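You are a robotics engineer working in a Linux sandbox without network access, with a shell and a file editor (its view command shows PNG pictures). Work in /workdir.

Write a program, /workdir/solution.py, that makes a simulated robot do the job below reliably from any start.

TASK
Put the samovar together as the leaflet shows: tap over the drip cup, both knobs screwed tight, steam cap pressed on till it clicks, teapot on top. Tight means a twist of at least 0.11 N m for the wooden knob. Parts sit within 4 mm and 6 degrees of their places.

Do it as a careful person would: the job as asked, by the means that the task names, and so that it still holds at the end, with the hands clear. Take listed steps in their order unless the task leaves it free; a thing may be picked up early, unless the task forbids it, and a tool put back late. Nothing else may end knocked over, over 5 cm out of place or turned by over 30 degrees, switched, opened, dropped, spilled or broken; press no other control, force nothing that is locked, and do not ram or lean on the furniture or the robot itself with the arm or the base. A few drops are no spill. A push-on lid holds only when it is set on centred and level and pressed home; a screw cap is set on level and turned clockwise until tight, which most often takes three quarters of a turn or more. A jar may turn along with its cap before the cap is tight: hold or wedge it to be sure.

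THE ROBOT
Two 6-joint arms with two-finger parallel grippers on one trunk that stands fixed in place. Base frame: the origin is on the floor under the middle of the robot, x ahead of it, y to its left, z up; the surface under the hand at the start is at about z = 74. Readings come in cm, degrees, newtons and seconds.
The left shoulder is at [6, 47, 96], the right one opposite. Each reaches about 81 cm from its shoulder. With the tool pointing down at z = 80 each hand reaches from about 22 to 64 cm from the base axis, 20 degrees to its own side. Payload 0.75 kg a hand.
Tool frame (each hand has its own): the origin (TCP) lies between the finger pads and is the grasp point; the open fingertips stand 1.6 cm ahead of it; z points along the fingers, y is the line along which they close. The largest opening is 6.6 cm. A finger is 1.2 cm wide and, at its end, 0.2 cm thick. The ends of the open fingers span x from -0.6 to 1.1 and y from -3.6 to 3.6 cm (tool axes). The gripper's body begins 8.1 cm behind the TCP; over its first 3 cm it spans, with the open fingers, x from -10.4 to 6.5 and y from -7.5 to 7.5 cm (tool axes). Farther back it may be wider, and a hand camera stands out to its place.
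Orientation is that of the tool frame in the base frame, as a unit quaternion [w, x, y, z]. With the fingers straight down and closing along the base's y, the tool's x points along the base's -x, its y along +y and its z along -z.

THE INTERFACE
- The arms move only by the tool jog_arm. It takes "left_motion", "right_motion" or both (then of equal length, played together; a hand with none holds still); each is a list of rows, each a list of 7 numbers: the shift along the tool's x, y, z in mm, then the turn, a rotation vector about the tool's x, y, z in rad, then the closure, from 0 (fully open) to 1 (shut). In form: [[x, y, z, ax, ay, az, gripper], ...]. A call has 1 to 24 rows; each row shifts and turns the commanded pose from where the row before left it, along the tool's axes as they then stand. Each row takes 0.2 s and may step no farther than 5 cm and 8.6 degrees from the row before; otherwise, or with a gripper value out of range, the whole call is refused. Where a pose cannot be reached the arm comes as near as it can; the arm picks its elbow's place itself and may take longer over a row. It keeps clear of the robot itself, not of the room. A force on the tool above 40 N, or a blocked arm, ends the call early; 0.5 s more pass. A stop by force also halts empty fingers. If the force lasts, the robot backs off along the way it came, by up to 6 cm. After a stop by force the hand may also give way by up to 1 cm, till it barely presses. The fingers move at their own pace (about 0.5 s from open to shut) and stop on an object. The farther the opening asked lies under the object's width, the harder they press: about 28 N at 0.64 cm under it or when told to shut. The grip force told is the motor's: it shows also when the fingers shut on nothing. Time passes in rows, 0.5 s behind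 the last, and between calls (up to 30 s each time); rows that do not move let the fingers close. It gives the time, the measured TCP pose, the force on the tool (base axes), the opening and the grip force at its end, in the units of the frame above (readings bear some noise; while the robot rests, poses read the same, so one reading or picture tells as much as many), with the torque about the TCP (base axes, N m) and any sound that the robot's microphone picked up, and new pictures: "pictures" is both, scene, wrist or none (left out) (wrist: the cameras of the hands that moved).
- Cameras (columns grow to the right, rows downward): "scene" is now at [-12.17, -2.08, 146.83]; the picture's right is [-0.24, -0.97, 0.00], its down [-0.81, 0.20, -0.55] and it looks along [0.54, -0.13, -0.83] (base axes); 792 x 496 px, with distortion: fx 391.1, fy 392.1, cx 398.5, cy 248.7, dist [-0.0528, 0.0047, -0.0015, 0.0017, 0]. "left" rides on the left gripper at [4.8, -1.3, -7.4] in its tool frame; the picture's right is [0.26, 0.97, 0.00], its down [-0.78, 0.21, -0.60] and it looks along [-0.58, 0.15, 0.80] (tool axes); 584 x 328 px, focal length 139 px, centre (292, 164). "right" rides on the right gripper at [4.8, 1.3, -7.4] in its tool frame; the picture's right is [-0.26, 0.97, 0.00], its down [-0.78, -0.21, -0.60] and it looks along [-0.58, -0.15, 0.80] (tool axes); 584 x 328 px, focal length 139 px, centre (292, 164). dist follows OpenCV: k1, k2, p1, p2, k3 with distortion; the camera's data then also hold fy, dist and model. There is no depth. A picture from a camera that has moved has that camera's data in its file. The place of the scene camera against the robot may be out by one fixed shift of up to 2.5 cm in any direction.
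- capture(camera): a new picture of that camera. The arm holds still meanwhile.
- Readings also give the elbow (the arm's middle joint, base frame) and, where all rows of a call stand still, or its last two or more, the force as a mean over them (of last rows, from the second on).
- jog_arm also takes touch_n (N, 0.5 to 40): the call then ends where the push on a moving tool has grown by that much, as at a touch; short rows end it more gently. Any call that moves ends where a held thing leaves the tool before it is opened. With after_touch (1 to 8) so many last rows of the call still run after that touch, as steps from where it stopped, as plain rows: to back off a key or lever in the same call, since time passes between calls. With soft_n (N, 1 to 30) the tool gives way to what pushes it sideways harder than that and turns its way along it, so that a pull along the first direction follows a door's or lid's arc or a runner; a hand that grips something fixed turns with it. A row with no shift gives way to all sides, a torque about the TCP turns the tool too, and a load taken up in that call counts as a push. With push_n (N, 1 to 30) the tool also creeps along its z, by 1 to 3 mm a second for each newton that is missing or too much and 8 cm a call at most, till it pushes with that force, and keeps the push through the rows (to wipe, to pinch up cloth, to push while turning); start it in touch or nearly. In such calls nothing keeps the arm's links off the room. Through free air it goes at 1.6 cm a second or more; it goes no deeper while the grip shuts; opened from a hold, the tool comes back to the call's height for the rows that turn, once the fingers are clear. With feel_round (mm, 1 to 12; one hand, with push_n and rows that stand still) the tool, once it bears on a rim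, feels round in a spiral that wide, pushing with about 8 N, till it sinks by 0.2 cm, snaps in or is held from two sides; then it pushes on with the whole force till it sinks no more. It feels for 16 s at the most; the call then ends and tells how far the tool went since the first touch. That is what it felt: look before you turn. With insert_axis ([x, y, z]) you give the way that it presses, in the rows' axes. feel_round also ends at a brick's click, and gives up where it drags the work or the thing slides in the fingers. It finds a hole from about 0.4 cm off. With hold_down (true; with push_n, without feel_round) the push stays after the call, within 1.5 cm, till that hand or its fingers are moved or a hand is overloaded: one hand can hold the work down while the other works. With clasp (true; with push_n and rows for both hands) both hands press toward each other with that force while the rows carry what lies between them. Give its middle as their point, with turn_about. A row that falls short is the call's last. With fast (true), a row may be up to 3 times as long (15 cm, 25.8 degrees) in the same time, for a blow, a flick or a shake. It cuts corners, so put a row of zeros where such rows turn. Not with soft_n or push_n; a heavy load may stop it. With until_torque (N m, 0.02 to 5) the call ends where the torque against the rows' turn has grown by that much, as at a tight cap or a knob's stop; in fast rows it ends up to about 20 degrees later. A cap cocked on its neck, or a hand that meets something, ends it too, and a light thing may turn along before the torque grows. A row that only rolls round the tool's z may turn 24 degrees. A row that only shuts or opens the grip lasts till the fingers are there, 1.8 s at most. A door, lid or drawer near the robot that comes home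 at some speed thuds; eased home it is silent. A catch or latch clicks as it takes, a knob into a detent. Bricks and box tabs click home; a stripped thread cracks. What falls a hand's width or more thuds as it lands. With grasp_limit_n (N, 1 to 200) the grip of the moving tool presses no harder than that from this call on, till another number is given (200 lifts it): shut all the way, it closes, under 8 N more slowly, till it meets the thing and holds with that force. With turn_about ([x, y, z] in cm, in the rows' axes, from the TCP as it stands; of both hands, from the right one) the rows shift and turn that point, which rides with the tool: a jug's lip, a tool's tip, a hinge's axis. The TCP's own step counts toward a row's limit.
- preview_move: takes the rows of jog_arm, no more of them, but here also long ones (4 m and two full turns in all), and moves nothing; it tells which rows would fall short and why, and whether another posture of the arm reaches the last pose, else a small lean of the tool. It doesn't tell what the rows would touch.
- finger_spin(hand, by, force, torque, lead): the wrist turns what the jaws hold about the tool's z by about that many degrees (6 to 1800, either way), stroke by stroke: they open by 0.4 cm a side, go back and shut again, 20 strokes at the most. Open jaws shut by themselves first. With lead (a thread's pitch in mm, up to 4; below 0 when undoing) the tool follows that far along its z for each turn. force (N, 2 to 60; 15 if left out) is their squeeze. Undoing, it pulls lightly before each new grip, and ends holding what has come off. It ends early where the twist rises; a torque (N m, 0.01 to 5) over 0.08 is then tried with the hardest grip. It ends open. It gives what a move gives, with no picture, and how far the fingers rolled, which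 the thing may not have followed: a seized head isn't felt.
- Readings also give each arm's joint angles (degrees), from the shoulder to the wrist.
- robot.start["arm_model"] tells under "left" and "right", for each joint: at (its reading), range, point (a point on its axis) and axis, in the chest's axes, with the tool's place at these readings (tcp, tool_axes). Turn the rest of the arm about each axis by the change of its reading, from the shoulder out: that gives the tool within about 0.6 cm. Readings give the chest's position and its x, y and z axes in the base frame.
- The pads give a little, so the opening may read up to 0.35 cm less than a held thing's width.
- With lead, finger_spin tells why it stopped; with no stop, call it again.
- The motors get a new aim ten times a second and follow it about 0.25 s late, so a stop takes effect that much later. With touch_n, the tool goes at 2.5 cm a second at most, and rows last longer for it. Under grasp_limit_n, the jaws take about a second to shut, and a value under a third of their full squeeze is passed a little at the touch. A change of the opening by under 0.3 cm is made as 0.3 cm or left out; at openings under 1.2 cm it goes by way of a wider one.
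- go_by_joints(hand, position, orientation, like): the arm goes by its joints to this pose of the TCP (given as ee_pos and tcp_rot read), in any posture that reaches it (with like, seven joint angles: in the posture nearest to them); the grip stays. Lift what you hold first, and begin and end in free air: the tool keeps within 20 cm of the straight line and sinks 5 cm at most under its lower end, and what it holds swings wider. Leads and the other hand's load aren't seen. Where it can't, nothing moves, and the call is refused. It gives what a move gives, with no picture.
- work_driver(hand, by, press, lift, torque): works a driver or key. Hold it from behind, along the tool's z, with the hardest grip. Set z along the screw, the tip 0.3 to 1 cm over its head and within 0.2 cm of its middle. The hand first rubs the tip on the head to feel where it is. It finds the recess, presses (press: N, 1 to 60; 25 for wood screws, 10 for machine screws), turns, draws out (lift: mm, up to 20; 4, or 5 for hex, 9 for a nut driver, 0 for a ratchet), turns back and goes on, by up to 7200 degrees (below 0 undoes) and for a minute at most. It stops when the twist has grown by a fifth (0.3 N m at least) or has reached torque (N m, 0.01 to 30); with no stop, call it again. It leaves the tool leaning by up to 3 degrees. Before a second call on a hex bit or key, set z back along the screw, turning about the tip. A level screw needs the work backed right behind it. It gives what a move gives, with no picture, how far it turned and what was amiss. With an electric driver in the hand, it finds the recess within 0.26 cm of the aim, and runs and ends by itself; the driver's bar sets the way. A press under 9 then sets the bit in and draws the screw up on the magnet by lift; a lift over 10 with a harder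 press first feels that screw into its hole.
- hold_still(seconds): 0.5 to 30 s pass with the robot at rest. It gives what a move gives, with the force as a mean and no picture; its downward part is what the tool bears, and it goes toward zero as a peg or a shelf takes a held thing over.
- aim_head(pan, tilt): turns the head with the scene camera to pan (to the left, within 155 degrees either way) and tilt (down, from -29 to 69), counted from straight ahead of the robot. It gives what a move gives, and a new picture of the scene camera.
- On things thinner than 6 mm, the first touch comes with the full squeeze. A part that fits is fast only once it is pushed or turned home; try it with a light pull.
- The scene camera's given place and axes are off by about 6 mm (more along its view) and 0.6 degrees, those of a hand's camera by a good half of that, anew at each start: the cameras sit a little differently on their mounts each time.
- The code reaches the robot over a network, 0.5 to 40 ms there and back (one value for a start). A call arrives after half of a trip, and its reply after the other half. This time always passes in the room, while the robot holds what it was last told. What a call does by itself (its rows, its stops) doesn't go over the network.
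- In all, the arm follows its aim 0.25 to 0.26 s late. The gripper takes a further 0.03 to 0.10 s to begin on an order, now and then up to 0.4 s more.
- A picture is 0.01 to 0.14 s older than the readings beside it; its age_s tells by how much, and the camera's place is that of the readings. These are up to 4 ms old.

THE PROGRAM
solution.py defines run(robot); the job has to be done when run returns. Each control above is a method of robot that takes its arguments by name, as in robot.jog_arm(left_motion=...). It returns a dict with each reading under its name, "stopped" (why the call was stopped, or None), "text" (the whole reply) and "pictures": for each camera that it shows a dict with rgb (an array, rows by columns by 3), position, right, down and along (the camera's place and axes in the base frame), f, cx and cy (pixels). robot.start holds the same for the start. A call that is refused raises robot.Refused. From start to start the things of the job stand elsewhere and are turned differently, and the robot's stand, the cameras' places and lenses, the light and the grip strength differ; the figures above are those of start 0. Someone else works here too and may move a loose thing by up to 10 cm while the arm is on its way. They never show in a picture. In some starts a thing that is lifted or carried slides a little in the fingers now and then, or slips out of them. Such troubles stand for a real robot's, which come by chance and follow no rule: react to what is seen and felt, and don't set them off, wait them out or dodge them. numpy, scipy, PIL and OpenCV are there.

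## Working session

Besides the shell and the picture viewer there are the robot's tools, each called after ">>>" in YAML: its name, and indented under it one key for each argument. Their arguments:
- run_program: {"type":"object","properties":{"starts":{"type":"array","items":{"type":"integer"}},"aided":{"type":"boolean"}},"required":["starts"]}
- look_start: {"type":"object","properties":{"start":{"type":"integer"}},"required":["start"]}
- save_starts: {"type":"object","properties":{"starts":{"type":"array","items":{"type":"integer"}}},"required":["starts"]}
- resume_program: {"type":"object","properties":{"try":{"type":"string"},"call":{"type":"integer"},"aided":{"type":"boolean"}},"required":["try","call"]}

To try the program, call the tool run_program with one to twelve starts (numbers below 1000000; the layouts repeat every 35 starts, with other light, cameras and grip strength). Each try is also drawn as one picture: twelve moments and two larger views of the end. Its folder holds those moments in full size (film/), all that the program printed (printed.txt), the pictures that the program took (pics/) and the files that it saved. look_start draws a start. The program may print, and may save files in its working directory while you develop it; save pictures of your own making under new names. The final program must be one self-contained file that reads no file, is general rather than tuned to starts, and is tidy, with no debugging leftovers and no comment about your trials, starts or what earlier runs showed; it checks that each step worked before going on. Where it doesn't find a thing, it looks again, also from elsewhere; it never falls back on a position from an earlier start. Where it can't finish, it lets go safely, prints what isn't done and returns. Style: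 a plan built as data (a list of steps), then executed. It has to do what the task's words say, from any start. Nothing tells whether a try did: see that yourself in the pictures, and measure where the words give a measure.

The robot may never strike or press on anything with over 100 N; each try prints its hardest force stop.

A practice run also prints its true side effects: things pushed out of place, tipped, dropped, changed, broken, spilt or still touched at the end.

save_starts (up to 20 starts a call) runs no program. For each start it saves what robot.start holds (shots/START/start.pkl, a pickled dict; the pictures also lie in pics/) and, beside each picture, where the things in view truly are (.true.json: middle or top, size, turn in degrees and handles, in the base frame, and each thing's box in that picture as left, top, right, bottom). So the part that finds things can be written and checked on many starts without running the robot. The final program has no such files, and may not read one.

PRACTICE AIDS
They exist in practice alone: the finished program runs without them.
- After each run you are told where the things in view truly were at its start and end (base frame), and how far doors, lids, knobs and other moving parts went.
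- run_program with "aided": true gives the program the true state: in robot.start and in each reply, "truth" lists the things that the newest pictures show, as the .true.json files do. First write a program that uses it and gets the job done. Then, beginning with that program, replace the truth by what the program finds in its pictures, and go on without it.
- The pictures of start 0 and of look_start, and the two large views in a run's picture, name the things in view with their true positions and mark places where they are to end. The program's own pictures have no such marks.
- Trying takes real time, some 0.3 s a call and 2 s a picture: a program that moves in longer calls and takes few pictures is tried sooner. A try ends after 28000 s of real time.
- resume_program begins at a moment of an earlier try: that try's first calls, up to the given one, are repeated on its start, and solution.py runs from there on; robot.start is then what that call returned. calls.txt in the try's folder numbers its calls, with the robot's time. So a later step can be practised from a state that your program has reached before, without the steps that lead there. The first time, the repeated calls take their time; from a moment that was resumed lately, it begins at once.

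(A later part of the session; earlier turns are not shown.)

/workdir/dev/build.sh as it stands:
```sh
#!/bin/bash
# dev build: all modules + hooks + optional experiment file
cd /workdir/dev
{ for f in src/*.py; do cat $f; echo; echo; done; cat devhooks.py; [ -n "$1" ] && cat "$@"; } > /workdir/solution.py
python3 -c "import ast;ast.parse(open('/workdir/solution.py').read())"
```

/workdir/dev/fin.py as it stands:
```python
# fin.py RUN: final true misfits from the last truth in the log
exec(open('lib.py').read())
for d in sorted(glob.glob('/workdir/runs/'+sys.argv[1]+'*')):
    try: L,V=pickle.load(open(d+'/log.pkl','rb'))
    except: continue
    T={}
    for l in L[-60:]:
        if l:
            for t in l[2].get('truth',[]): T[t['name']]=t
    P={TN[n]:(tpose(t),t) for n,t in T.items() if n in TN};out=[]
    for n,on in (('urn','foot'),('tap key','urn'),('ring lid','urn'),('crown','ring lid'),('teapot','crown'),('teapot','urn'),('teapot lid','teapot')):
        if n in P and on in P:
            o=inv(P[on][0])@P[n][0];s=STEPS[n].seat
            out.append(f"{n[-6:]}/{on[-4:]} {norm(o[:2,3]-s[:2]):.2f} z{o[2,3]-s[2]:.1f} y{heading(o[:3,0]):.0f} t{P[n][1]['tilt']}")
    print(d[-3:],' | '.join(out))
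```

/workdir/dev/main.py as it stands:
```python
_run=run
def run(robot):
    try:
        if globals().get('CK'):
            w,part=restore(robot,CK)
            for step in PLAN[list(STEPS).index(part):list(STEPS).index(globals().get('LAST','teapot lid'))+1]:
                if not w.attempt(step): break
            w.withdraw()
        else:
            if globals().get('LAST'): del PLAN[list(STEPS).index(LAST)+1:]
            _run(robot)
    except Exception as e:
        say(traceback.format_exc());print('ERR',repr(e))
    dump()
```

>>> run_program:
  starts: [297,298,299,300,301,302,303,304,305,306,307,308]
  aided: true

```text
start 297: the program ran to its end; ended at 1359 s after 879 calls; force stops 0; side effects: none; picture: runs/063_start297/film.png
truly, at the start (base frame, cm): samovar foot middle [48.9, 4.4, 77.1], turned -82.0 degrees; ash pan middle [40.9, -8.9, 75.0], turned -88.0 degrees; iron grate middle [32.6, -17.2, 75.4], turned 85.0 degrees; samovar urn middle [55.2, 35.1, 82.9], turned 87.0 degrees; ring lid middle [56.2, -17.5, 75.7], turned 118.0 degrees; samovar crown middle [53.5, -43.1, 76.2], turned -68.0 degrees; small teapot middle [37.5, -47.6, 77.9], turned -104.0 degrees; small teapot lid middle [36.8, -27.7, 75.6], turned 87.0 degrees; tap key middle [39.7, 33.3, 77.1], turned 73.0 degrees; wooden knob middle [31.7, 8.7, 75.2], turned -126.0 degrees; wooden knob middle [29.2, -9.4, 75.2], turned -120.0 degrees; steam cap middle [51.0, -32.5, 75.0], turned 111.0 degrees; key block middle [35.0, 36.0, 75.1], turned -90.0 degrees
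truly, at the end (base frame, cm): samovar foot middle [30.6, 0.3, 77.1], turned -82.0 degrees; samovar urn middle [32.7, 0.8, 88.3], turned -85.0 degrees; ring lid middle [36.3, 1.1, 93.5], turned -83.0 degrees; samovar crown middle [36.4, 1.1, 97.4], turned 44.0 degrees; small teapot middle [36.4, 1.1, 102.3], turned -83.0 degrees; small teapot lid middle [36.4, 1.2, 107.2], turned 5.0 degrees; tap key middle [24.2, 0.0, 86.7], turned 96.0 degrees; wooden knob middle [35.6, 7.3, 94.6], turned 121.0 degrees; wooden knob middle [37.1, -5.0, 94.6], turned 55.0 degrees; steam cap middle [30.6, 0.4, 93.9], turned 58.0 degrees; key block middle [35.0, 36.0, 75.1], turned -90.0 degrees
first knob: the first knob has moved
The samovar is put together.

start 298: the program ran to its end; ended at 1400 s after 906 calls; force stops 0; side effects: none; picture: runs/063_start298/film.png
truly, at the start (base frame, cm): samovar foot middle [43.6, -3.2, 77.1], turned -86.0 degrees; ash pan middle [37.1, -16.1, 75.0], turned -86.0 degrees; iron grate middle [33.7, -25.3, 75.4], turned -96.0 degrees; samovar urn middle [58.6, 23.1, 82.9], turned -76.0 degrees; ring lid middle [52.9, -23.7, 75.7], turned 58.0 degrees; samovar crown middle [57.1, -49.2, 76.2], turned 19.0 degrees; small teapot middle [36.5, -45.6, 77.9], turned -137.0 degrees; small teapot lid middle [24.7, -26.3, 75.6], turned 157.0 degrees; tap key middle [21.6, 12.3, 77.1], turned -61.0 degrees; wooden knob middle [38.7, 33.4, 75.2], turned 100.0 degrees; wooden knob middle [27.3, -14.7, 75.2], turned 94.0 degrees; steam cap middle [31.6, -32.9, 75.0], turned -116.0 degrees; key block middle [30.0, 31.0, 75.1], turned -90.0 degrees
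truly, at the end (base frame, cm): samovar foot middle [31.7, 0.0, 77.1], turned -86.0 degrees; samovar urn middle [33.9, 0.2, 88.3], turned -86.0 degrees; ring lid middle [37.5, 0.4, 93.5], turned -88.0 degrees; samovar crown middle [37.6, 0.5, 97.4], turned 66.0 degrees; small teapot middle [37.7, 0.5, 102.3], turned -86.0 degrees; small teapot lid middle [37.7, 0.6, 107.2], turned 71.0 degrees; tap key middle [25.5, -0.3, 86.7], turned -86.0 degrees; wooden knob middle [37.3, 6.6, 94.6], turned 50.0 degrees; wooden knob middle [37.7, -5.8, 94.6], turned 79.0 degrees; steam cap middle [31.7, 0.2, 93.9], turned 35.0 degrees; key block middle [30.0, 31.0, 75.1], turned -90.0 degrees
The samovar is put together.

start 299: the program ran to its end; ended at 1864 s after 1310 calls; force stops 0; side effects: none; picture: runs/063_start299/film.png
truly, at the start (base frame, cm): samovar foot middle [53.3, 12.2, 77.1], turned -85.0 degrees; ash pan middle [35.5, 3.3, 75.0], turned -70.0 degrees; iron grate middle [39.7, -7.3, 75.4], turned -92.0 degrees; samovar urn middle [57.6, 38.2, 82.9], turned 158.0 degrees; ring lid middle [57.5, -9.1, 75.7], turned -180.0 degrees; samovar crown middle [61.5, -27.6, 76.2], turned 67.0 degrees; small teapot middle [44.5, -28.2, 77.9], turned -46.0 degrees; small teapot lid middle [30.3, -26.4, 75.6], turned -104.0 degrees; tap key middle [35.1, 30.1, 77.1], turned 48.0 degrees; wooden knob middle [32.1, -15.4, 75.2], turned 168.0 degrees; wooden knob middle [38.3, 37.3, 75.2], turned -75.0 degrees; steam cap middle [45.2, -15.0, 75.0], turned -37.0 degrees; key block middle [35.0, 46.0, 75.1], turned -90.0 degrees
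truly, at the end (base frame, cm): samovar foot middle [30.5, 10.3, 77.1], turned -131.0 degrees; samovar urn middle [32.1, 8.9, 88.3], turned -131.0 degrees; ring lid middle [34.8, 6.6, 93.5], turned -130.0 degrees; samovar crown middle [34.9, 6.5, 97.4], turned 101.0 degrees; small teapot middle [35.0, 6.3, 102.3], turned -131.0 degrees; small teapot lid middle [35.0, 6.2, 107.2], turned 66.0 degrees; tap key middle [25.7, 14.4, 86.7], turned 49.0 degrees; wooden knob middle [38.8, 11.3, 94.6], turned 48.0 degrees; wooden knob middle [30.8, 1.8, 94.6], turned 23.0 degrees; steam cap middle [30.3, 10.3, 93.9], turned -147.0 degrees; key block middle [35.0, 46.0, 75.1], turned -90.0 degrees
foot: not in sight: teapot
ash pan: the left arm was stopped: stopped in row 7 (left hand): the held thing left the tool; the commanded pose is now the measured one
first knob: the left arm was stopped: stopped in row 8 (left hand): the held thing left the tool; the commanded pose is now the measured one
first knob: the first knob has moved
steam cap: the steam cap does not click
SHOVED 60
The samovar is put together.

start 300: the program ran to its end; ended at 1566 s after 1003 calls; force stops 0; side effects: none; picture: runs/063_start300/film.png
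truly, at the start (base frame, cm): samovar foot middle [54.3, -2.2, 77.1], turned -93.0 degrees; ash pan middle [35.9, -23.6, 75.0], turned -116.0 degrees; iron grate middle [45.4, -22.6, 75.4], turned -76.0 degrees; samovar urn middle [65.9, 24.4, 82.9], turned -180.0 degrees; ring lid middle [59.7, -21.7, 75.7], turned -93.0 degrees; samovar crown middle [58.5, -48.7, 76.2], turned 92.0 degrees; small teapot middle [45.8, -42.1, 77.9], turned 105.0 degrees; small teapot lid middle [36.0, -9.0, 75.6], turned -177.0 degrees; tap key middle [54.4, 44.3, 77.1], turned -131.0 degrees; wooden knob middle [41.1, -15.2, 75.2], turned -10.0 degrees; wooden knob middle [35.7, 13.8, 75.2], turned 40.0 degrees; steam cap middle [41.6, 12.5, 75.0], turned -104.0 degrees; key block middle [40.0, 36.0, 75.1], turned -90.0 degrees
truly, at the end (base frame, cm): samovar foot middle [32.8, 4.5, 77.1], turned -106.0 degrees; samovar urn middle [34.9, 4.0, 88.3], turned -107.0 degrees; ring lid middle [38.5, 3.1, 93.5], turned -107.0 degrees; samovar crown middle [38.5, 2.9, 97.4], turned -149.0 degrees; small teapot middle [38.5, 2.8, 102.3], turned -107.0 degrees; small teapot lid middle [38.4, 2.8, 107.2], turned 2.0 degrees; tap key middle [26.7, 6.5, 86.7], turned -106.0 degrees; wooden knob middle [36.7, -2.9, 94.6], turned -117.0 degrees; wooden knob middle [40.3, 9.0, 94.6], turned 155.0 degrees; steam cap middle [32.9, 4.7, 93.9], turned 35.0 degrees; key block middle [40.0, 36.0, 75.1], turned -90.0 degrees
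urn: the steam cap does not show where it was
teapot: the right arm was stopped: stopped in row 5 (right hand): the held thing left the tool; the commanded pose is now the measured one
The samovar is put together.

start 301: the program ran to its end; ended at 1246 s after 812 calls; force stops 0; side effects: none; picture: runs/063_start301/film.png
truly, at the start (base frame, cm): samovar foot middle [43.0, 12.7, 77.1], turned -98.0 degrees; ash pan middle [63.5, 15.7, 75.0], turned 35.0 degrees; iron grate middle [34.5, -8.6, 75.4], turned 110.0 degrees; samovar urn middle [54.1, 38.2, 82.9], turned 3.0 degrees; ring lid middle [51.6, -7.1, 75.7], turned -95.0 degrees; samovar crown middle [57.4, -33.1, 76.2], turned -118.0 degrees; small teapot middle [38.2, -33.0, 77.9], turned -172.0 degrees; small teapot lid middle [34.5, -22.1, 75.6], turned -91.0 degrees; tap key middle [30.4, 36.4, 77.1], turned 35.0 degrees; wooden knob middle [36.3, 29.6, 75.2], turned -80.0 degrees; wooden knob middle [25.1, 11.3, 75.2], turned -34.0 degrees; steam cap middle [24.6, -12.3, 75.0], turned -161.0 degrees; key block middle [30.0, 46.0, 75.1], turned -90.0 degrees
truly, at the end (base frame, cm): samovar foot middle [29.3, 9.6, 77.1], turned -144.0 degrees; samovar urn middle [30.5, 7.8, 88.3], turned -144.0 degrees; ring lid middle [32.5, 4.9, 93.5], turned -145.0 degrees; samovar crown middle [32.6, 4.9, 97.4], turned -8.0 degrees; small teapot middle [32.6, 4.7, 102.3], turned -144.0 degrees; small teapot lid middle [32.6, 4.6, 107.2], turned 36.0 degrees; tap key middle [25.5, 14.6, 86.7], turned 36.0 degrees; wooden knob middle [37.6, 8.4, 94.6], turned 23.0 degrees; wooden knob middle [27.5, 1.3, 94.6], turned -142.0 degrees; steam cap middle [29.2, 9.6, 93.9],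 turned 87.0 degrees; key block middle [30.0, 46.0, 75.1], turned -90.0 degrees
grate: the grate has moved
The samovar is put together.

start 302: the program ran to its end; ended at 1471 s after 942 calls; force stops 0; side effects: none; picture: runs/063_start302/film.png
truly, at the start (base frame, cm): samovar foot middle [46.4, 0.0, 77.1], turned -76.0 degrees; ash pan middle [27.7, -7.2, 75.0], turned 31.0 degrees; iron grate middle [24.7, -21.7, 75.4], turned -60.0 degrees; samovar urn middle [59.9, 23.8, 82.9], turned 2.0 degrees; ring lid middle [53.0, -23.0, 75.7], turned -122.0 degrees; samovar crown middle [57.2, -45.4, 76.2], turned -150.0 degrees; small teapot middle [40.6, -44.6, 77.9], turned 78.0 degrees; small teapot lid middle [27.2, -33.1, 75.6], turned -16.0 degrees; tap key middle [31.8, 23.7, 77.1], turned -5.0 degrees; wooden knob middle [36.2, 16.2, 75.2], turned -140.0 degrees; wooden knob middle [29.7, 8.4, 75.2], turned -115.0 degrees; steam cap middle [38.7, -15.4, 75.0], turned 42.0 degrees; key block middle [30.0, 36.0, 75.1], turned -90.0 degrees
truly, at the end (base frame, cm): samovar foot middle [30.3, 2.1, 77.1], turned -92.0 degrees; samovar urn middle [32.5, 1.9, 88.3], turned -92.0 degrees; ring lid middle [36.1, 1.7, 93.5], turned -92.0 degrees; samovar crown middle [36.2, 1.7, 97.4], turned -30.0 degrees; small teapot middle [36.2, 1.7, 102.3], turned -92.0 degrees; small teapot lid middle [36.2, 1.8, 107.2], turned -137.0 degrees; tap key middle [24.0, 2.2, 86.7], turned 89.0 degrees; wooden knob middle [36.2, 7.9, 94.6], turned 129.0 degrees; wooden knob middle [35.9, -4.5, 94.6], turned -89.0 degrees; steam cap middle [30.3, 1.8, 93.9], turned -146.0 degrees; key block middle [30.0, 36.0, 75.1], turned -90.0 degrees
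foot: the left arm was stopped: stopped in row 9 (left hand): the held thing left the tool; the commanded pose is now the measured one
steam cap: the right arm was stopped: stopped in row 15 (right hand): the held thing left the tool; the commanded pose is now the measured one
The samovar is put together.

start 303: the program ran to its end; ended at 1621 s after 1015 calls; force stops 0; side effects: none; picture: runs/063_start303/film.png
truly, at the start (base frame, cm): samovar foot middle [48.8, -9.8, 77.1], turned -91.0 degrees; ash pan middle [29.9, -33.5, 75.0], turned -94.0 degrees; iron grate middle [39.0, -25.9, 75.4], turned 151.0 degrees; samovar urn middle [58.8, 21.0, 82.9], turned 110.0 degrees; ring lid middle [56.3, -33.7, 75.7], turned -95.0 degrees; samovar crown middle [62.3, -50.7, 76.2], turned -50.0 degrees; small teapot middle [37.0, -49.5, 77.9], turned -179.0 degrees; small teapot lid middle [39.7, -36.0, 75.6], turned -12.0 degrees; tap key middle [37.4, 38.6, 77.1], turned 146.0 degrees; wooden knob middle [33.7, 18.4, 75.2], turned 160.0 degrees; wooden knob middle [39.3, 11.0, 75.2], turned 5.0 degrees; steam cap middle [34.5, 3.7, 75.0], turned -47.0 degrees; key block middle [35.0, 26.0, 75.1], turned -90.0 degrees
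truly, at the end (base frame, cm): samovar foot middle [30.8, 0.8, 77.1], turned -91.0 degrees; samovar urn middle [33.1, 0.8, 88.3], turned -91.0 degrees; ring lid middle [36.8, 0.6, 93.5], turned -91.0 degrees; samovar crown middle [36.8, 0.7, 97.4], turned 11.0 degrees; small teapot middle [36.9, 0.7, 102.3], turned -91.0 degrees; small teapot lid middle [36.9, 0.8, 107.2], turned -73.0 degrees; tap key middle [24.6, 0.9, 86.7], turned 90.0 degrees; wooden knob middle [36.9, 6.8, 94.6], turned -115.0 degrees; wooden knob middle [36.7, -5.6, 94.6], turned -45.0 degrees; steam cap middle [31.0, 0.7, 93.9], turned -37.0 degrees; key block middle [35.0, 26.0, 75.1], turned -90.0 degrees
foot: the urn has moved
urn: the urn has moved
The samovar is put together.

start 304: the program ran to its end; ended at 1372 s after 875 calls; force stops 0; side effects: none; picture: runs/063_start304/film.png
truly, at the start (base frame, cm): samovar foot middle [60.3, 19.0, 77.1], turned 63.0 degrees; ash pan middle [30.6, 26.0, 75.0], turned -165.0 degrees; iron grate middle [22.5, -11.5, 75.4], turned -88.0 degrees; samovar urn middle [56.7, 46.3, 82.9], turned 168.0 degrees; ring lid middle [47.1, -14.2, 75.7], turned 178.0 degrees; samovar crown middle [50.4, -35.6, 76.2], turned -145.0 degrees; small teapot middle [34.4, -36.2, 77.9], turned -70.0 degrees; small teapot lid middle [30.7, -12.3, 75.6], turned -8.0 degrees; tap key middle [27.0, 35.0, 77.1], turned 16.0 degrees; wooden knob middle [37.5, 15.2, 75.2], turned 84.0 degrees; wooden knob middle [21.7, 53.8, 75.2], turned 175.0 degrees; steam cap middle [33.2, 3.1, 75.0], turned -158.0 degrees; key block middle [25.0, 46.0, 75.1], turned -90.0 degrees; leaflet middle [73.1, -17.6, 87.3], turned -96.0 degrees
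truly, at the end (base frame, cm): samovar foot middle [33.6, 3.7, 77.1], turned 64.0 degrees; samovar urn middle [31.7, 4.5, 88.3], turned 63.0 degrees; ring lid middle [28.3, 6.2, 93.5], turned 62.0 degrees; samovar crown middle [28.3, 6.1, 97.4], turned -6.0 degrees; small teapot middle [28.3, 6.1, 102.3], turned 63.0 degrees; small teapot lid middle [28.2, 6.2, 107.2], turned -82.0 degrees; tap key middle [39.3, 0.7, 86.7], turned 63.0 degrees; wooden knob middle [25.4, 0.7, 94.6], turned -116.0 degrees; wooden knob middle [31.2, 11.7, 94.6], turned 19.0 degrees; steam cap middle [33.4, 3.5, 93.9], turned 129.0 degrees; key block middle [25.0, 46.0, 75.1], turned -90.0 degrees
The samovar is put together.

start 305: the program ran to its end; ended at 1365 s after 886 calls; force stops 0; side effects: none; picture: runs/063_start305/film.png
truly, at the start (base frame, cm): samovar foot middle [43.1, 6.0, 77.1], turned -90.0 degrees; ash pan middle [30.4, 19.9, 75.0], turned -15.0 degrees; iron grate middle [35.4, -11.8, 75.4], turned 104.0 degrees; samovar urn middle [61.3, 29.4, 82.9], turned -74.0 degrees; ring lid middle [51.9, -14.0, 75.7], turned -92.0 degrees; samovar crown middle [55.1, -31.1, 76.2], turned -119.0 degrees; small teapot middle [38.4, -33.9, 77.9], turned 112.0 degrees; small teapot lid middle [25.5, -28.0, 75.6], turned 117.0 degrees; tap key middle [25.5, 29.9, 77.1], turned -127.0 degrees; wooden knob middle [27.6, -5.9, 75.2], turned 109.0 degrees; wooden knob middle [39.1, 35.2, 75.2], turned 57.0 degrees; steam cap middle [56.0, -2.9, 75.0], turned 19.0 degrees; key block middle [30.0, 41.0, 75.1], turned -90.0 degrees
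truly, at the end (base frame, cm): samovar foot middle [30.2, 1.2, 77.1], turned -91.0 degrees; samovar urn middle [32.3, 1.3, 88.3], turned -92.0 degrees; ring lid middle [36.0, 1.3, 93.5], turned -91.0 degrees; samovar crown middle [36.0, 1.2, 97.4], turned -88.0 degrees; small teapot middle [36.0, 1.1, 102.3], turned -94.0 degrees; small teapot lid middle [36.0, 1.0, 107.2], turned -64.0 degrees; tap key middle [23.8, 1.6, 86.7], turned -91.0 degrees; wooden knob middle [35.9, -4.9, 94.6], turned -142.0 degrees; wooden knob middle [36.1, 7.5, 94.6], turned -118.0 degrees; steam cap middle [30.2, 1.4, 93.9], turned -12.0 degrees; key block middle [30.0, 41.0, 75.1], turned -90.0 degrees
SHOVED 260
The samovar is put together.

start 306: the program ran to its end; ended at 1376 s after 916 calls; force stops 0; side effects: none; picture: runs/063_start306/film.png
truly, at the start (base frame, cm): samovar foot middle [42.0, 8.9, 77.1], turned -95.0 degrees; ash pan middle [26.5, -5.4, 75.0], turned 6.0 degrees; iron grate middle [34.6, -13.7, 75.4], turned 2.0 degrees; samovar urn middle [52.8, 33.6, 82.9], turned -93.0 degrees; ring lid middle [53.6, -8.9, 75.7], turned -96.0 degrees; samovar crown middle [50.4, -27.5, 76.2], turned 165.0 degrees; small teapot middle [35.8, -37.9, 77.9], turned -77.0 degrees; small teapot lid middle [35.8, -24.8, 75.6], turned 4.0 degrees; tap key middle [29.4, 50.5, 77.1], turned -158.0 degrees; wooden knob middle [44.2, 52.1, 75.2], turned 149.0 degrees; wooden knob middle [24.5, 6.1, 75.2], turned 37.0 degrees; steam cap middle [25.9, 14.4, 75.0], turned 35.0 degrees; key block middle [30.0, 41.0, 75.1], turned -90.0 degrees
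truly, at the end (base frame, cm): samovar foot middle [29.0, 5.0, 77.1], turned -112.0 degrees; samovar urn middle [30.9, 4.4, 88.3], turned -113.0 degrees; ring lid middle [34.2, 3.0, 93.5], turned -113.0 degrees; samovar crown middle [34.4, 2.9, 97.4], turned 109.0 degrees; small teapot middle [34.4, 2.6, 102.3], turned -114.0 degrees; small teapot lid middle [34.4, 2.6, 107.2], turned -69.0 degrees; tap key middle [23.1, 7.8, 86.7], turned 67.0 degrees; wooden knob middle [36.6, 8.7, 94.6], turned -133.0 degrees; wooden knob middle [31.7, -2.7, 94.6], turned -146.0 degrees; steam cap middle [28.8, 5.2, 93.9], turned 103.0 degrees; key block middle [30.0, 41.0, 75.1], turned -90.0 degrees
ash pan: the ash pan has moved
SHOVED 200
The samovar is put together.

start 307: the program ran to its end; ended at 1528 s after 1026 calls; force stops 0; side effects: none; picture: runs/063_start307/film.png
truly, at the start (base frame, cm): samovar foot middle [49.0, 10.6, 77.1], turned -89.0 degrees; ash pan middle [29.9, 12.4, 75.0], turned 132.0 degrees; iron grate middle [36.6, -10.0, 75.4], turned 8.0 degrees; samovar urn middle [52.8, 38.4, 82.9], turned 0.0 degrees; ring lid middle [51.7, -7.6, 75.7], turned 12.0 degrees; samovar crown middle [59.5, -33.5, 76.2], turned 42.0 degrees; small teapot middle [40.4, -34.1, 77.9], turned -33.0 degrees; small teapot lid middle [30.6, -20.5, 75.6], turned 87.0 degrees; tap key middle [32.0, 56.4, 77.1], turned -10.0 degrees; wooden knob middle [29.2, 49.6, 75.2], turned -92.0 degrees; wooden knob middle [35.9, 22.0, 75.2], turned 138.0 degrees; steam cap middle [42.8, -22.4, 75.0], turned 116.0 degrees; key block middle [35.0, 46.0, 75.1], turned -90.0 degrees
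truly, at the end (base frame, cm): samovar foot middle [31.9, 0.6, 77.1], turned -73.0 degrees; samovar urn middle [34.0, 1.1, 88.3], turned -72.0 degrees; ring lid middle [37.7, 2.3, 93.5], turned -72.0 degrees; samovar crown middle [37.7, 2.3, 97.4], turned 49.0 degrees; small teapot middle [37.8, 2.4, 102.3], turned -73.0 degrees; small teapot lid middle [37.9, 2.3, 107.2], turned -1.0 degrees; tap key middle [26.0, -1.5, 86.7], turned -73.0 degrees; wooden knob middle [35.8, 8.2, 94.6], turned -74.0 degrees; wooden knob middle [39.6, -3.6, 94.6], turned 49.0 degrees; steam cap middle [32.2, 0.5, 93.9], turned -16.0 degrees; key block middle [35.0, 46.0, 75.1], turned -90.0 degrees
crown: the right arm was stopped: stopped in row 5 (right hand): the held thing left the tool; the commanded pose is now the measured one
SHOVED 240
The samovar is put together.

start 308: the program ran to its end; ended at 1339 s after 890 calls; force stops 0; side effects: none; picture: runs/063_start308/film.png
truly, at the start (base frame, cm): samovar foot middle [53.5, 5.8, 77.1], turned -121.0 degrees; ash pan middle [38.6, -20.2, 75.0], turned -144.0 degrees; iron grate middle [29.7, -14.5, 75.4], turned -95.0 degrees; samovar urn middle [52.5, 36.6, 82.9], turned 77.0 degrees; ring lid middle [53.8, -16.2, 75.7], turned -179.0 degrees; samovar crown middle [51.4, -31.9, 76.2], turned 167.0 degrees; small teapot middle [38.9, -35.7, 77.9], turned 81.0 degrees; small teapot lid middle [26.1, -29.2, 75.6], turned 62.0 degrees; tap key middle [34.4, 38.6, 77.1], turned -8.0 degrees; wooden knob middle [36.6, -2.9, 75.2], turned 17.0 degrees; wooden knob middle [32.5, 14.2, 75.2], turned 62.0 degrees; steam cap middle [27.5, -41.0, 75.0], turned 180.0 degrees; key block middle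 [30.0, 36.0, 75.1], turned -90.0 degrees
truly, at the end (base frame, cm): samovar foot middle [30.8, 7.0, 77.1], turned -120.0 degrees; samovar urn middle [32.7, 6.0, 88.3], turned -123.0 degrees; ring lid middle [35.8, 4.0, 93.5], turned -123.0 degrees; samovar crown middle [35.8, 4.0, 97.4], turned 137.0 degrees; small teapot middle [35.9, 3.9, 102.3], turned -121.0 degrees; small teapot lid middle [36.0, 3.9, 107.2], turned -135.0 degrees; tap key middle [25.5, 10.6, 86.7], turned 58.0 degrees; wooden knob middle [32.5, -1.2, 94.6], turned 83.0 degrees; wooden knob middle [39.2, 9.2, 94.6], turned -102.0 degrees; steam cap middle [30.9, 7.1, 93.9], turned 101.0 degrees; key block middle [30.0, 36.0, 75.1], turned -90.0 degrees
SHOVED 20
The samovar is put together.
```

```bash
cd /workdir/dev; python3 fin.py 063 | cut -c1-230; head -n 8 /tmp/bash_jobs.1000/935acbddd5ec/stdout | tail -n 7 | cut -c1-200; for s in 299 305 306 307 308; do echo "== $s"; grep -E "misfit teapot \[|SHOVED|  aside|LEG teapot|misfit crown" ../runs/063_start$s/say.txt | awk '/misfit crown/{f=1} f' | sed 's/\[ */[/g; s/  */ /g; s/ \]/]/g; s/TRUE z \[[^]]*\]/T/' | cut -c1-150; done
```

```text
297 urn/foot 0.04 z0.0 y-3 t0 | ap key/urn 0.10 z-0.0 y-179 t0 | ng lid/urn 0.19 z-0.0 y2 t0 | crown/ lid 0.10 z-0.0 y127 t0 | teapot/rown 0.04 z0.0 y-127 t0 | teapot/urn 0.09 z15.8 y2 t0 | ot lid/apot 0.06 z-0.1 y88 t0
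298 urn/foot 0.12 z0.0 y-0 t0 | ap key/urn 0.09 z-0.0 y-0 t0 | ng lid/urn 0.20 z-0.0 y-2 t0 | crown/ lid 0.14 z-0.0 y154 t0 | teapot/rown 0.11 z0.0 y-152 t0 | teapot/urn 0.08 z15.8 y-0 t0 | ot lid/apot 0.06 z-0.1 y157 t0
299 urn/foot 0.03 z-0.0 y-0 t0 | ap key/urn 0.05 z0.0 y180 t0 | ng lid/urn 0.26 z0.0 y1 t0 | crown/ lid 0.14 z-0.0 y-129 t0 | teapot/rown 0.21 z0.0 y128 t0 | teapot/urn 0.10 z15.8 y-0 t0 | ot lid/apot 0.14 z-0.1 y-163 t0
300 urn/foot 0.06 z-0.0 y-1 t0 | ap key/urn 0.12 z0.0 y1 t0 | ng lid/urn 0.21 z0.0 y-0 t0 | crown/ lid 0.20 z-0.0 y-42 t0 | teapot/rown 0.06 z0.0 y42 t0 | teapot/urn 0.05 z15.8 y-0 t0 | ot lid/apot 0.12 z-0.1 y109 t0
301 urn/foot 0.11 z-0.0 y-0 t0 | ap key/urn 0.05 z0.0 y180 t0 | ng lid/urn 0.29 z0.0 y-1 t0 | crown/ lid 0.10 z-0.0 y137 t0 | teapot/rown 0.18 z0.0 y-136 t0 | teapot/urn 0.10 z15.8 y-0 t0 | ot lid/apot 0.13 z-0.1 y180 t0
302 urn/foot 0.16 z0.0 y0 t0 | ap key/urn 0.06 z-0.0 y-179 t0 | ng lid/urn 0.21 z-0.0 y0 t0 | crown/ lid 0.10 z-0.0 y62 t0 | teapot/rown 0.05 z0.0 y-62 t0 | teapot/urn 0.10 z15.8 y0 t0 | ot lid/apot 0.06 z-0.1 y-45 t0
303 urn/foot 0.20 z-0.0 y0 t0 | ap key/urn 0.07 z0.0 y-179 t0 | ng lid/urn 0.17 z0.0 y0 t0 | crown/ lid 0.10 z-0.0 y102 t0 | teapot/rown 0.11 z0.0 y-102 t0 | teapot/urn 0.01 z15.8 y0 t0 | ot lid/apot 0.06 z-0.1 y18 t0
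304 urn/foot 0.06 z0.0 y-1 t0 | ap key/urn 0.08 z-0.0 y0 t0 | ng lid/urn 0.03 z-0.0 y-1 t0 | crown/ lid 0.10 z-0.0 y-68 t0 | teapot/rown 0.04 z0.0 y69 t0 | teapot/urn 0.17 z15.8 y0 t0 | ot lid/apot 0.16 z-0.1 y-145 t0
305 urn/foot 0.07 z0.0 y-1 t0 | ap key/urn 0.06 z-0.0 y1 t0 | ng lid/urn 0.16 z-0.0 y1 t0 | crown/ lid 0.10 z-0.0 y3 t0 | teapot/rown 0.06 z0.0 y-6 t0 | teapot/urn 0.10 z15.8 y-2 t0 | ot lid/apot 0.14 z-0.1 y30 t0
306 urn/foot 0.14 z-0.0 y-1 t0 | ap key/urn 0.10 z0.0 y-180 t0 | ng lid/urn 0.22 z0.0 y0 t0 | crown/ lid 0.22 z-0.0 y-138 t0 | teapot/rown 0.26 z0.0 y137 t0 | teapot/urn 0.27 z15.8 y-1 t0 | ot lid/apot 0.04 z-0.1 y45 t0
307 urn/foot 0.09 z-0.0 y1 t0 | ap key/urn 0.04 z0.0 y-1 t0 | ng lid/urn 0.09 z0.0 y0 t0 | crown/ lid 0.00 z-0.0 y121 t0 | teapot/rown 0.17 z0.0 y-122 t0 | teapot/urn 0.24 z15.8 y-1 t0 | ot lid/apot 0.18 z-0.1 y72 t0
308 urn/foot 0.12 z-0.0 y-3 t0 | ap key/urn 0.11 z0.0 y-179 t0 | ng lid/urn 0.11 z0.0 y-0 t0 | crown/ lid 0.00 z-0.0 y-100 t0 | teapot/rown 0.14 z0.0 y102 t0 | teapot/urn 0.04 z15.8 y2 t0 | ot lid/apot 0.09 z-0.1 y-14 t0
101
19 missing ['key block']
54 missing ['key block']
78 8 FAIL 9 ring lid[ 7. -6.]->[ 76. -18.] [44. 22.]  panR~ knobL~ knobL~ knobR~ rownR~ apotR~ slide-foot urn: no way leads the ring lid to its seat
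89 missing ['key block']
==> /tmp/e0 <==

== 299
[1133] misfit crown [0.02 0.22 -0.05 -0.6 -1.16 163.59] T c [34.9, 6.5, 97.4] tilt 0 yaw 102.0 belief-err [0.33 -0.5 -0.06]
[1133] aside 0.1569525411736571
[1133] LEG teapot right cost 1.4 True [36. -23. 74.] -> [35. 6. 98.] yaw -132 lean 0 tilt 40
[1175] misfit teapot [0.05 -0.09 0.1 -0. 0.2 0.44] T c [34.9, 6.5, 102.3] tilt 0 yaw -131.0 belief-err [0.17 -0.45 0.05]
[1175] aside 0.05282393559234717
[1175] LEG teapot lid right cost 1.9 True [30. -27. 74.] -> [35. 6. 106.] yaw 169 lean 0 tilt 40
[1203] SHOVED 60
[1207] aside 0.07913991973419994
[1211] misfit teapot [-0.5 -0.15 0.03 -0.02 0.12 0.32] T c [35.2, 7.0, 102.3] tilt 0 yaw -131.0 belief-err [0.19 -0.49 0.01]
[1211] aside 0.522026924805118
[1211] LEG teapot lid left cost 6.3 False [35. 7. 106.] -> [57. 21. 74.] yaw -108 lean 0 tilt 20
[1237] LEG teapot left cost 0.4 True [35. 7. 98.] -> [35. 6. 98.] yaw -132 lean 0 tilt 10
[1277] misfit teapot [0.11 0.07 0.04 -0.34 0.22 0.18] T c [35.0, 6.3, 102.3] tilt 0 yaw -131.0 belief-err [0.17 -0.4 0.01]
[1277] aside 0.1286355648408277
[1277] LEG teapot lid left cost 1.0 True [58. 20. 74.] -> [35. 6. 106.] yaw -132 lean 0 tilt 20
[1306] aside 0.07092284135071987
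[1308] misfit teapot [0.1 0.08 0.02 -0.32 0.2 0.16] T c [35.0, 6.3, 102.3] tilt 0 yaw -131.0 belief-err [0.18 -0.41 -0.]
[1308] aside 0.12849157850325893
[1308] aside 0.06775067343296384
== 305
[802] misfit crown [0.05 0.05 -0.03 -0.1 0.06 119.16] T c [36.0, 1.2, 97.4] tilt 0 yaw -88.0 belief-err [0.35 -0. -0.04]
[802] aside 0.0579289561464407
[802] LEG teapot right cost 0.9 True [39. -34. 74.] -> [36. 1. 98.] yaw -92 lean 0 tilt 30
[845] misfit teapot [-0.01 -0.06 0.08 -0.2 -0.05 0.6] T c [36.0, 1.3, 102.3] tilt 0 yaw -91.0 belief-err [0.21 -0.08 0.05]
[845] aside 0.05141707178520556
[845] LEG teapot lid right cost 1.6 True [26. -28. 74.] -> [36. 1. 106.] yaw 179 lean 0 tilt 30
[876] SHOVED 260
[880] aside 0.07555829841757236
[884] misfit teapot [0.17 0.06 0.01 -0.29 0.03 -1.22] T c [36.0, 1.1, 102.3] tilt 0 yaw -94.0 belief-err [0.31 -0.07 -0.02]
[884] aside 0.17841445710548748
[884] aside 0.06643412785473402
== 306
[701] misfit crown [0.01 0.19 0.05 -0.5 0.13 59.6] T c [34.3, 2.9, 97.4] tilt 0 yaw 108.0 belief-err [0.18 0.09 0.08]
[701] aside 0.17833417386051703
[701] LEG teapot right cost 1.0 True [36. -38. 74.] -> [34. 3. 98.] yaw -113 lean 0 tilt 30
[736] misfit teapot [0.01 -0.12 0.03 0.36 -0.34 0.43] T c [34.3, 3.0, 102.3] tilt 0 yaw -113.0 belief-err [0.04 -0.03 0.05]
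[736] aside 0.11891730668257795
[736] LEG teapot lid right cost 1.5 True [36. -25. 74.] -> [34. 3. 106.] yaw -68 lean 0 tilt 30
[773] SHOVED 200
[777] aside 0.053762484348617794
[780] misfit teapot [0.06 -0.41 -0. 0.3 -0.23 0.98] T c [33.9, 3.0, 102.3] tilt 0 yaw -112.0 belief-err [0.15 0.03 0.03]
[780] aside 0.41592020749621145
[780] LEG teapot lid left cost 6.5 False [34. 3. 106.] -> [54. 17. 74.] yaw -111 lean 0 tilt 20
[807] LEG teapot left cost 0.5 True [34. 3. 98.] -> [34. 3. 98.] yaw -114 lean 0 tilt 20
[848] misfit teapot [-0.25 0.29 0.07 -0.67 0.41 0.72] T c [34.9, 2.9, 102.3] tilt 0 yaw -113.0 belief-err [-0.09 0.14 0.09]
[848] aside 0.3960240502309838
[848] LEG teapot left cost 0.5 True [35. 3. 98.] -> [34. 3. 98.] yaw -114 lean 0 tilt 20
[882] misfit teapot [0.17 -0. 0.05 -0.58 0.48 -0.45] T c [34.4, 2.6, 102.3] tilt 0 yaw -114.0 belief-err [-0.02 0.17 0.08]
[882] aside 0.17231594918084145
[882] LEG teapot lid left cost 1.1 True [55. 17. 74.] -> [34. 3. 106.] yaw -114 lean 1 tilt 19
[912] aside 0.03081153248654444
[914] misfit teapot [0.19 0.01 0.02 -0.41 0.26 -0.63] T c [34.4, 2.6, 102.3] tilt 0 yaw -114.0 belief-err [-0.02 0.15 0.06]
[914] aside 0.19158103553066672
[914] aside 0.028017484896289017
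== 307
[839] misfit crown [-0.07 0.05 -0.04 -0.91 0.04 74.59] T c [37.7, 2.3, 97.4] tilt 0 yaw 49.0 belief-err [0.1 0.07 -0.01]
[839] aside 0.07259745270926461
[839] LEG teapot right cost 1.0 True [41. -34. 74.] -> [38. 2. 98.] yaw -72 lean 0 tilt 30
[882] misfit teapot [-0.1 -0.13 0.07 0.15 -0.09 0.75] T c [37.7, 2.4, 102.3] tilt 0 yaw -72.0 belief-err [-0.04 -0.05 0.07]
[882] aside 0.13412219958933957
[882] LEG teapot lid right cost 1.9 True [31. -21. 74.] -> [38. 2. 106.] yaw -86 lean 0 tilt 40
[909] SHOVED 240
[913] aside 0.04123457388598116
[916] misfit teapot [0.24 -0.52 0. 0.02 0. 0.83] T c [37.4, 2.0, 102.3] tilt 0 yaw -71.0 belief-err [-0.02 -0.11 -0.]
[916] aside 0.5688058184224617
[916] LEG teapot lid left cost 7.2 False [37. 2. 106.] -> [57. 11. 74.] yaw -70 lean 0 tilt 30
[941] LEG teapot left cost 0.7 True [37. 2. 98.] -> [38. 2. 98.] yaw -72 lean 0 tilt 20
[997] misfit teapot [-0.08 0.08 -0.02 0.42 0.31 -0.03] T c [37.8, 2.4, 102.3] tilt 0 yaw -73.0 belief-err [0.03 -0.02 -0.02]
[997] aside 0.10777157524834292
[997] LEG teapot lid left cost 1.4 True [57. 11. 74.] -> [38. 2. 106.] yaw -72 lean 0 tilt 30
[1021] aside 0.11014318084738924
[1024] misfit teapot [-0.12 0.02 -0.01 0.34 0.4 -0.2] T c [37.8, 2.4, 102.3] tilt 0 yaw -73.0 belief-err [-0.04 0.01 -0.]
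[1024] aside 0.12545187019955878
[1024] aside 0.08117236591018356
== 308
[713] misfit crown [0.07 0. -0.03 0.1 -0.48 88.9] T c [35.8, 3.9, 97.4] tilt 0 yaw 138.0 belief-err [-0.19 -0.2 -0.01]
[713] aside 0.05787846397593722
[713] LEG teapot right cost 1.0 True [38. -36. 74.] -> [36. 4. 98.] yaw -122 lean 0 tilt 30
[753] misfit teapot [-0.01 -0.04 0.01 0.1 0.04 -0.07] T c [35.8, 4.0, 102.3] tilt 0 yaw -122.0 belief-err [-0.25 -0.29 0.01]
[753] aside 0.03812216633857778
[753] LEG teapot lid right cost 1.8 True [26. -29. 74.] -> [36. 4. 106.] yaw 163 lean 0 tilt 40
[781] SHOVED 20
[785] aside 0.06488023009121162
[789] misfit teapot [-0.47 0.06 0.01 -0.02 0.1 -0.63] T c [36.2, 4.4, 102.3] tilt 0 yaw -123.0 belief-err [-0.34 -0.37 0.01]
[789] aside 0.47288902619938045
[789] LEG teapot lid left cost 6.5 False [36. 4. 106.] -> [57. 21. 74.] yaw -93 lean 0 tilt 20
[820] LEG teapot left cost 0.5 True [36. 4. 98.] -> [36. 4. 98.] yaw -122 lean 0 tilt 20
[859] misfit teapot [0.02 0.04 0.06 -0.15 0.24 0.3] T c [35.9, 3.9, 102.3] tilt 0 yaw -121.0 belief-err [-0.3 -0.27 0.07]
[859] aside 0.05474054841428611
[859] LEG teapot lid left cost 1.1 True [58. 21. 74.] -> [36. 4. 106.] yaw -122 lean 0 tilt 20
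[886] aside 0.049650384825800004
[888] misfit teapot [0. 0.06 0.02 -0.08 0.16 0.2] T c [35.9, 3.9, 102.3] tilt 0 yaw -121.0 belief-err [-0.27 -0.28 0.03]
[888] aside 0.06035988243055379
[888] aside 0.06047382771419625
```

```bash
cd /workdir/dev; echo > last.py; ./build.sh main.py last.py; grep -c "" ../solution.py; grep -h "JUMP REFUSED" ../runs/063*/say.txt | head; grep -hE "TROUBLE" ../runs/063_start299/say.txt ../runs/063_start300/say.txt | cut -c1-120
```

```text
2754
[271]     JUMP REFUSED teapot -3.266466624379825
[286]     JUMP REFUSED teapot -3.0159799468631796
[673]     JUMP REFUSED teapot 3.224367452327245
[715]     JUMP REFUSED urn -2.6699748452686056
[617]     JUMP REFUSED teapot 7.301709187275394
[168]     JUMP REFUSED teapot -3.4668693304849554
[215]     JUMP REFUSED urn -3.5885500696315384
[223]     JUMP REFUSED urn 15.71351404106863
[274]     JUMP REFUSED urn -3.607209304689648
[703]     JUMP REFUSED ring lid 12.759606465763184
[83] TROUBLE not in sight: teapot
[209] TROUBLE the left arm was stopped: stopped in row 7 (left hand): the held thing left the tool; the commanded pose i
[454] TROUBLE the left arm was stopped: stopped in row 8 (left hand): the held thing left the tool; the commanded pose i
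[461] TROUBLE the first knob has moved
[1030] TROUBLE the steam cap does not click
[265] TROUBLE the steam cap does not show where it was
[879] TROUBLE the right arm was stopped: stopped in row 5 (right hand): the held thing left the tool; the commanded pose
```

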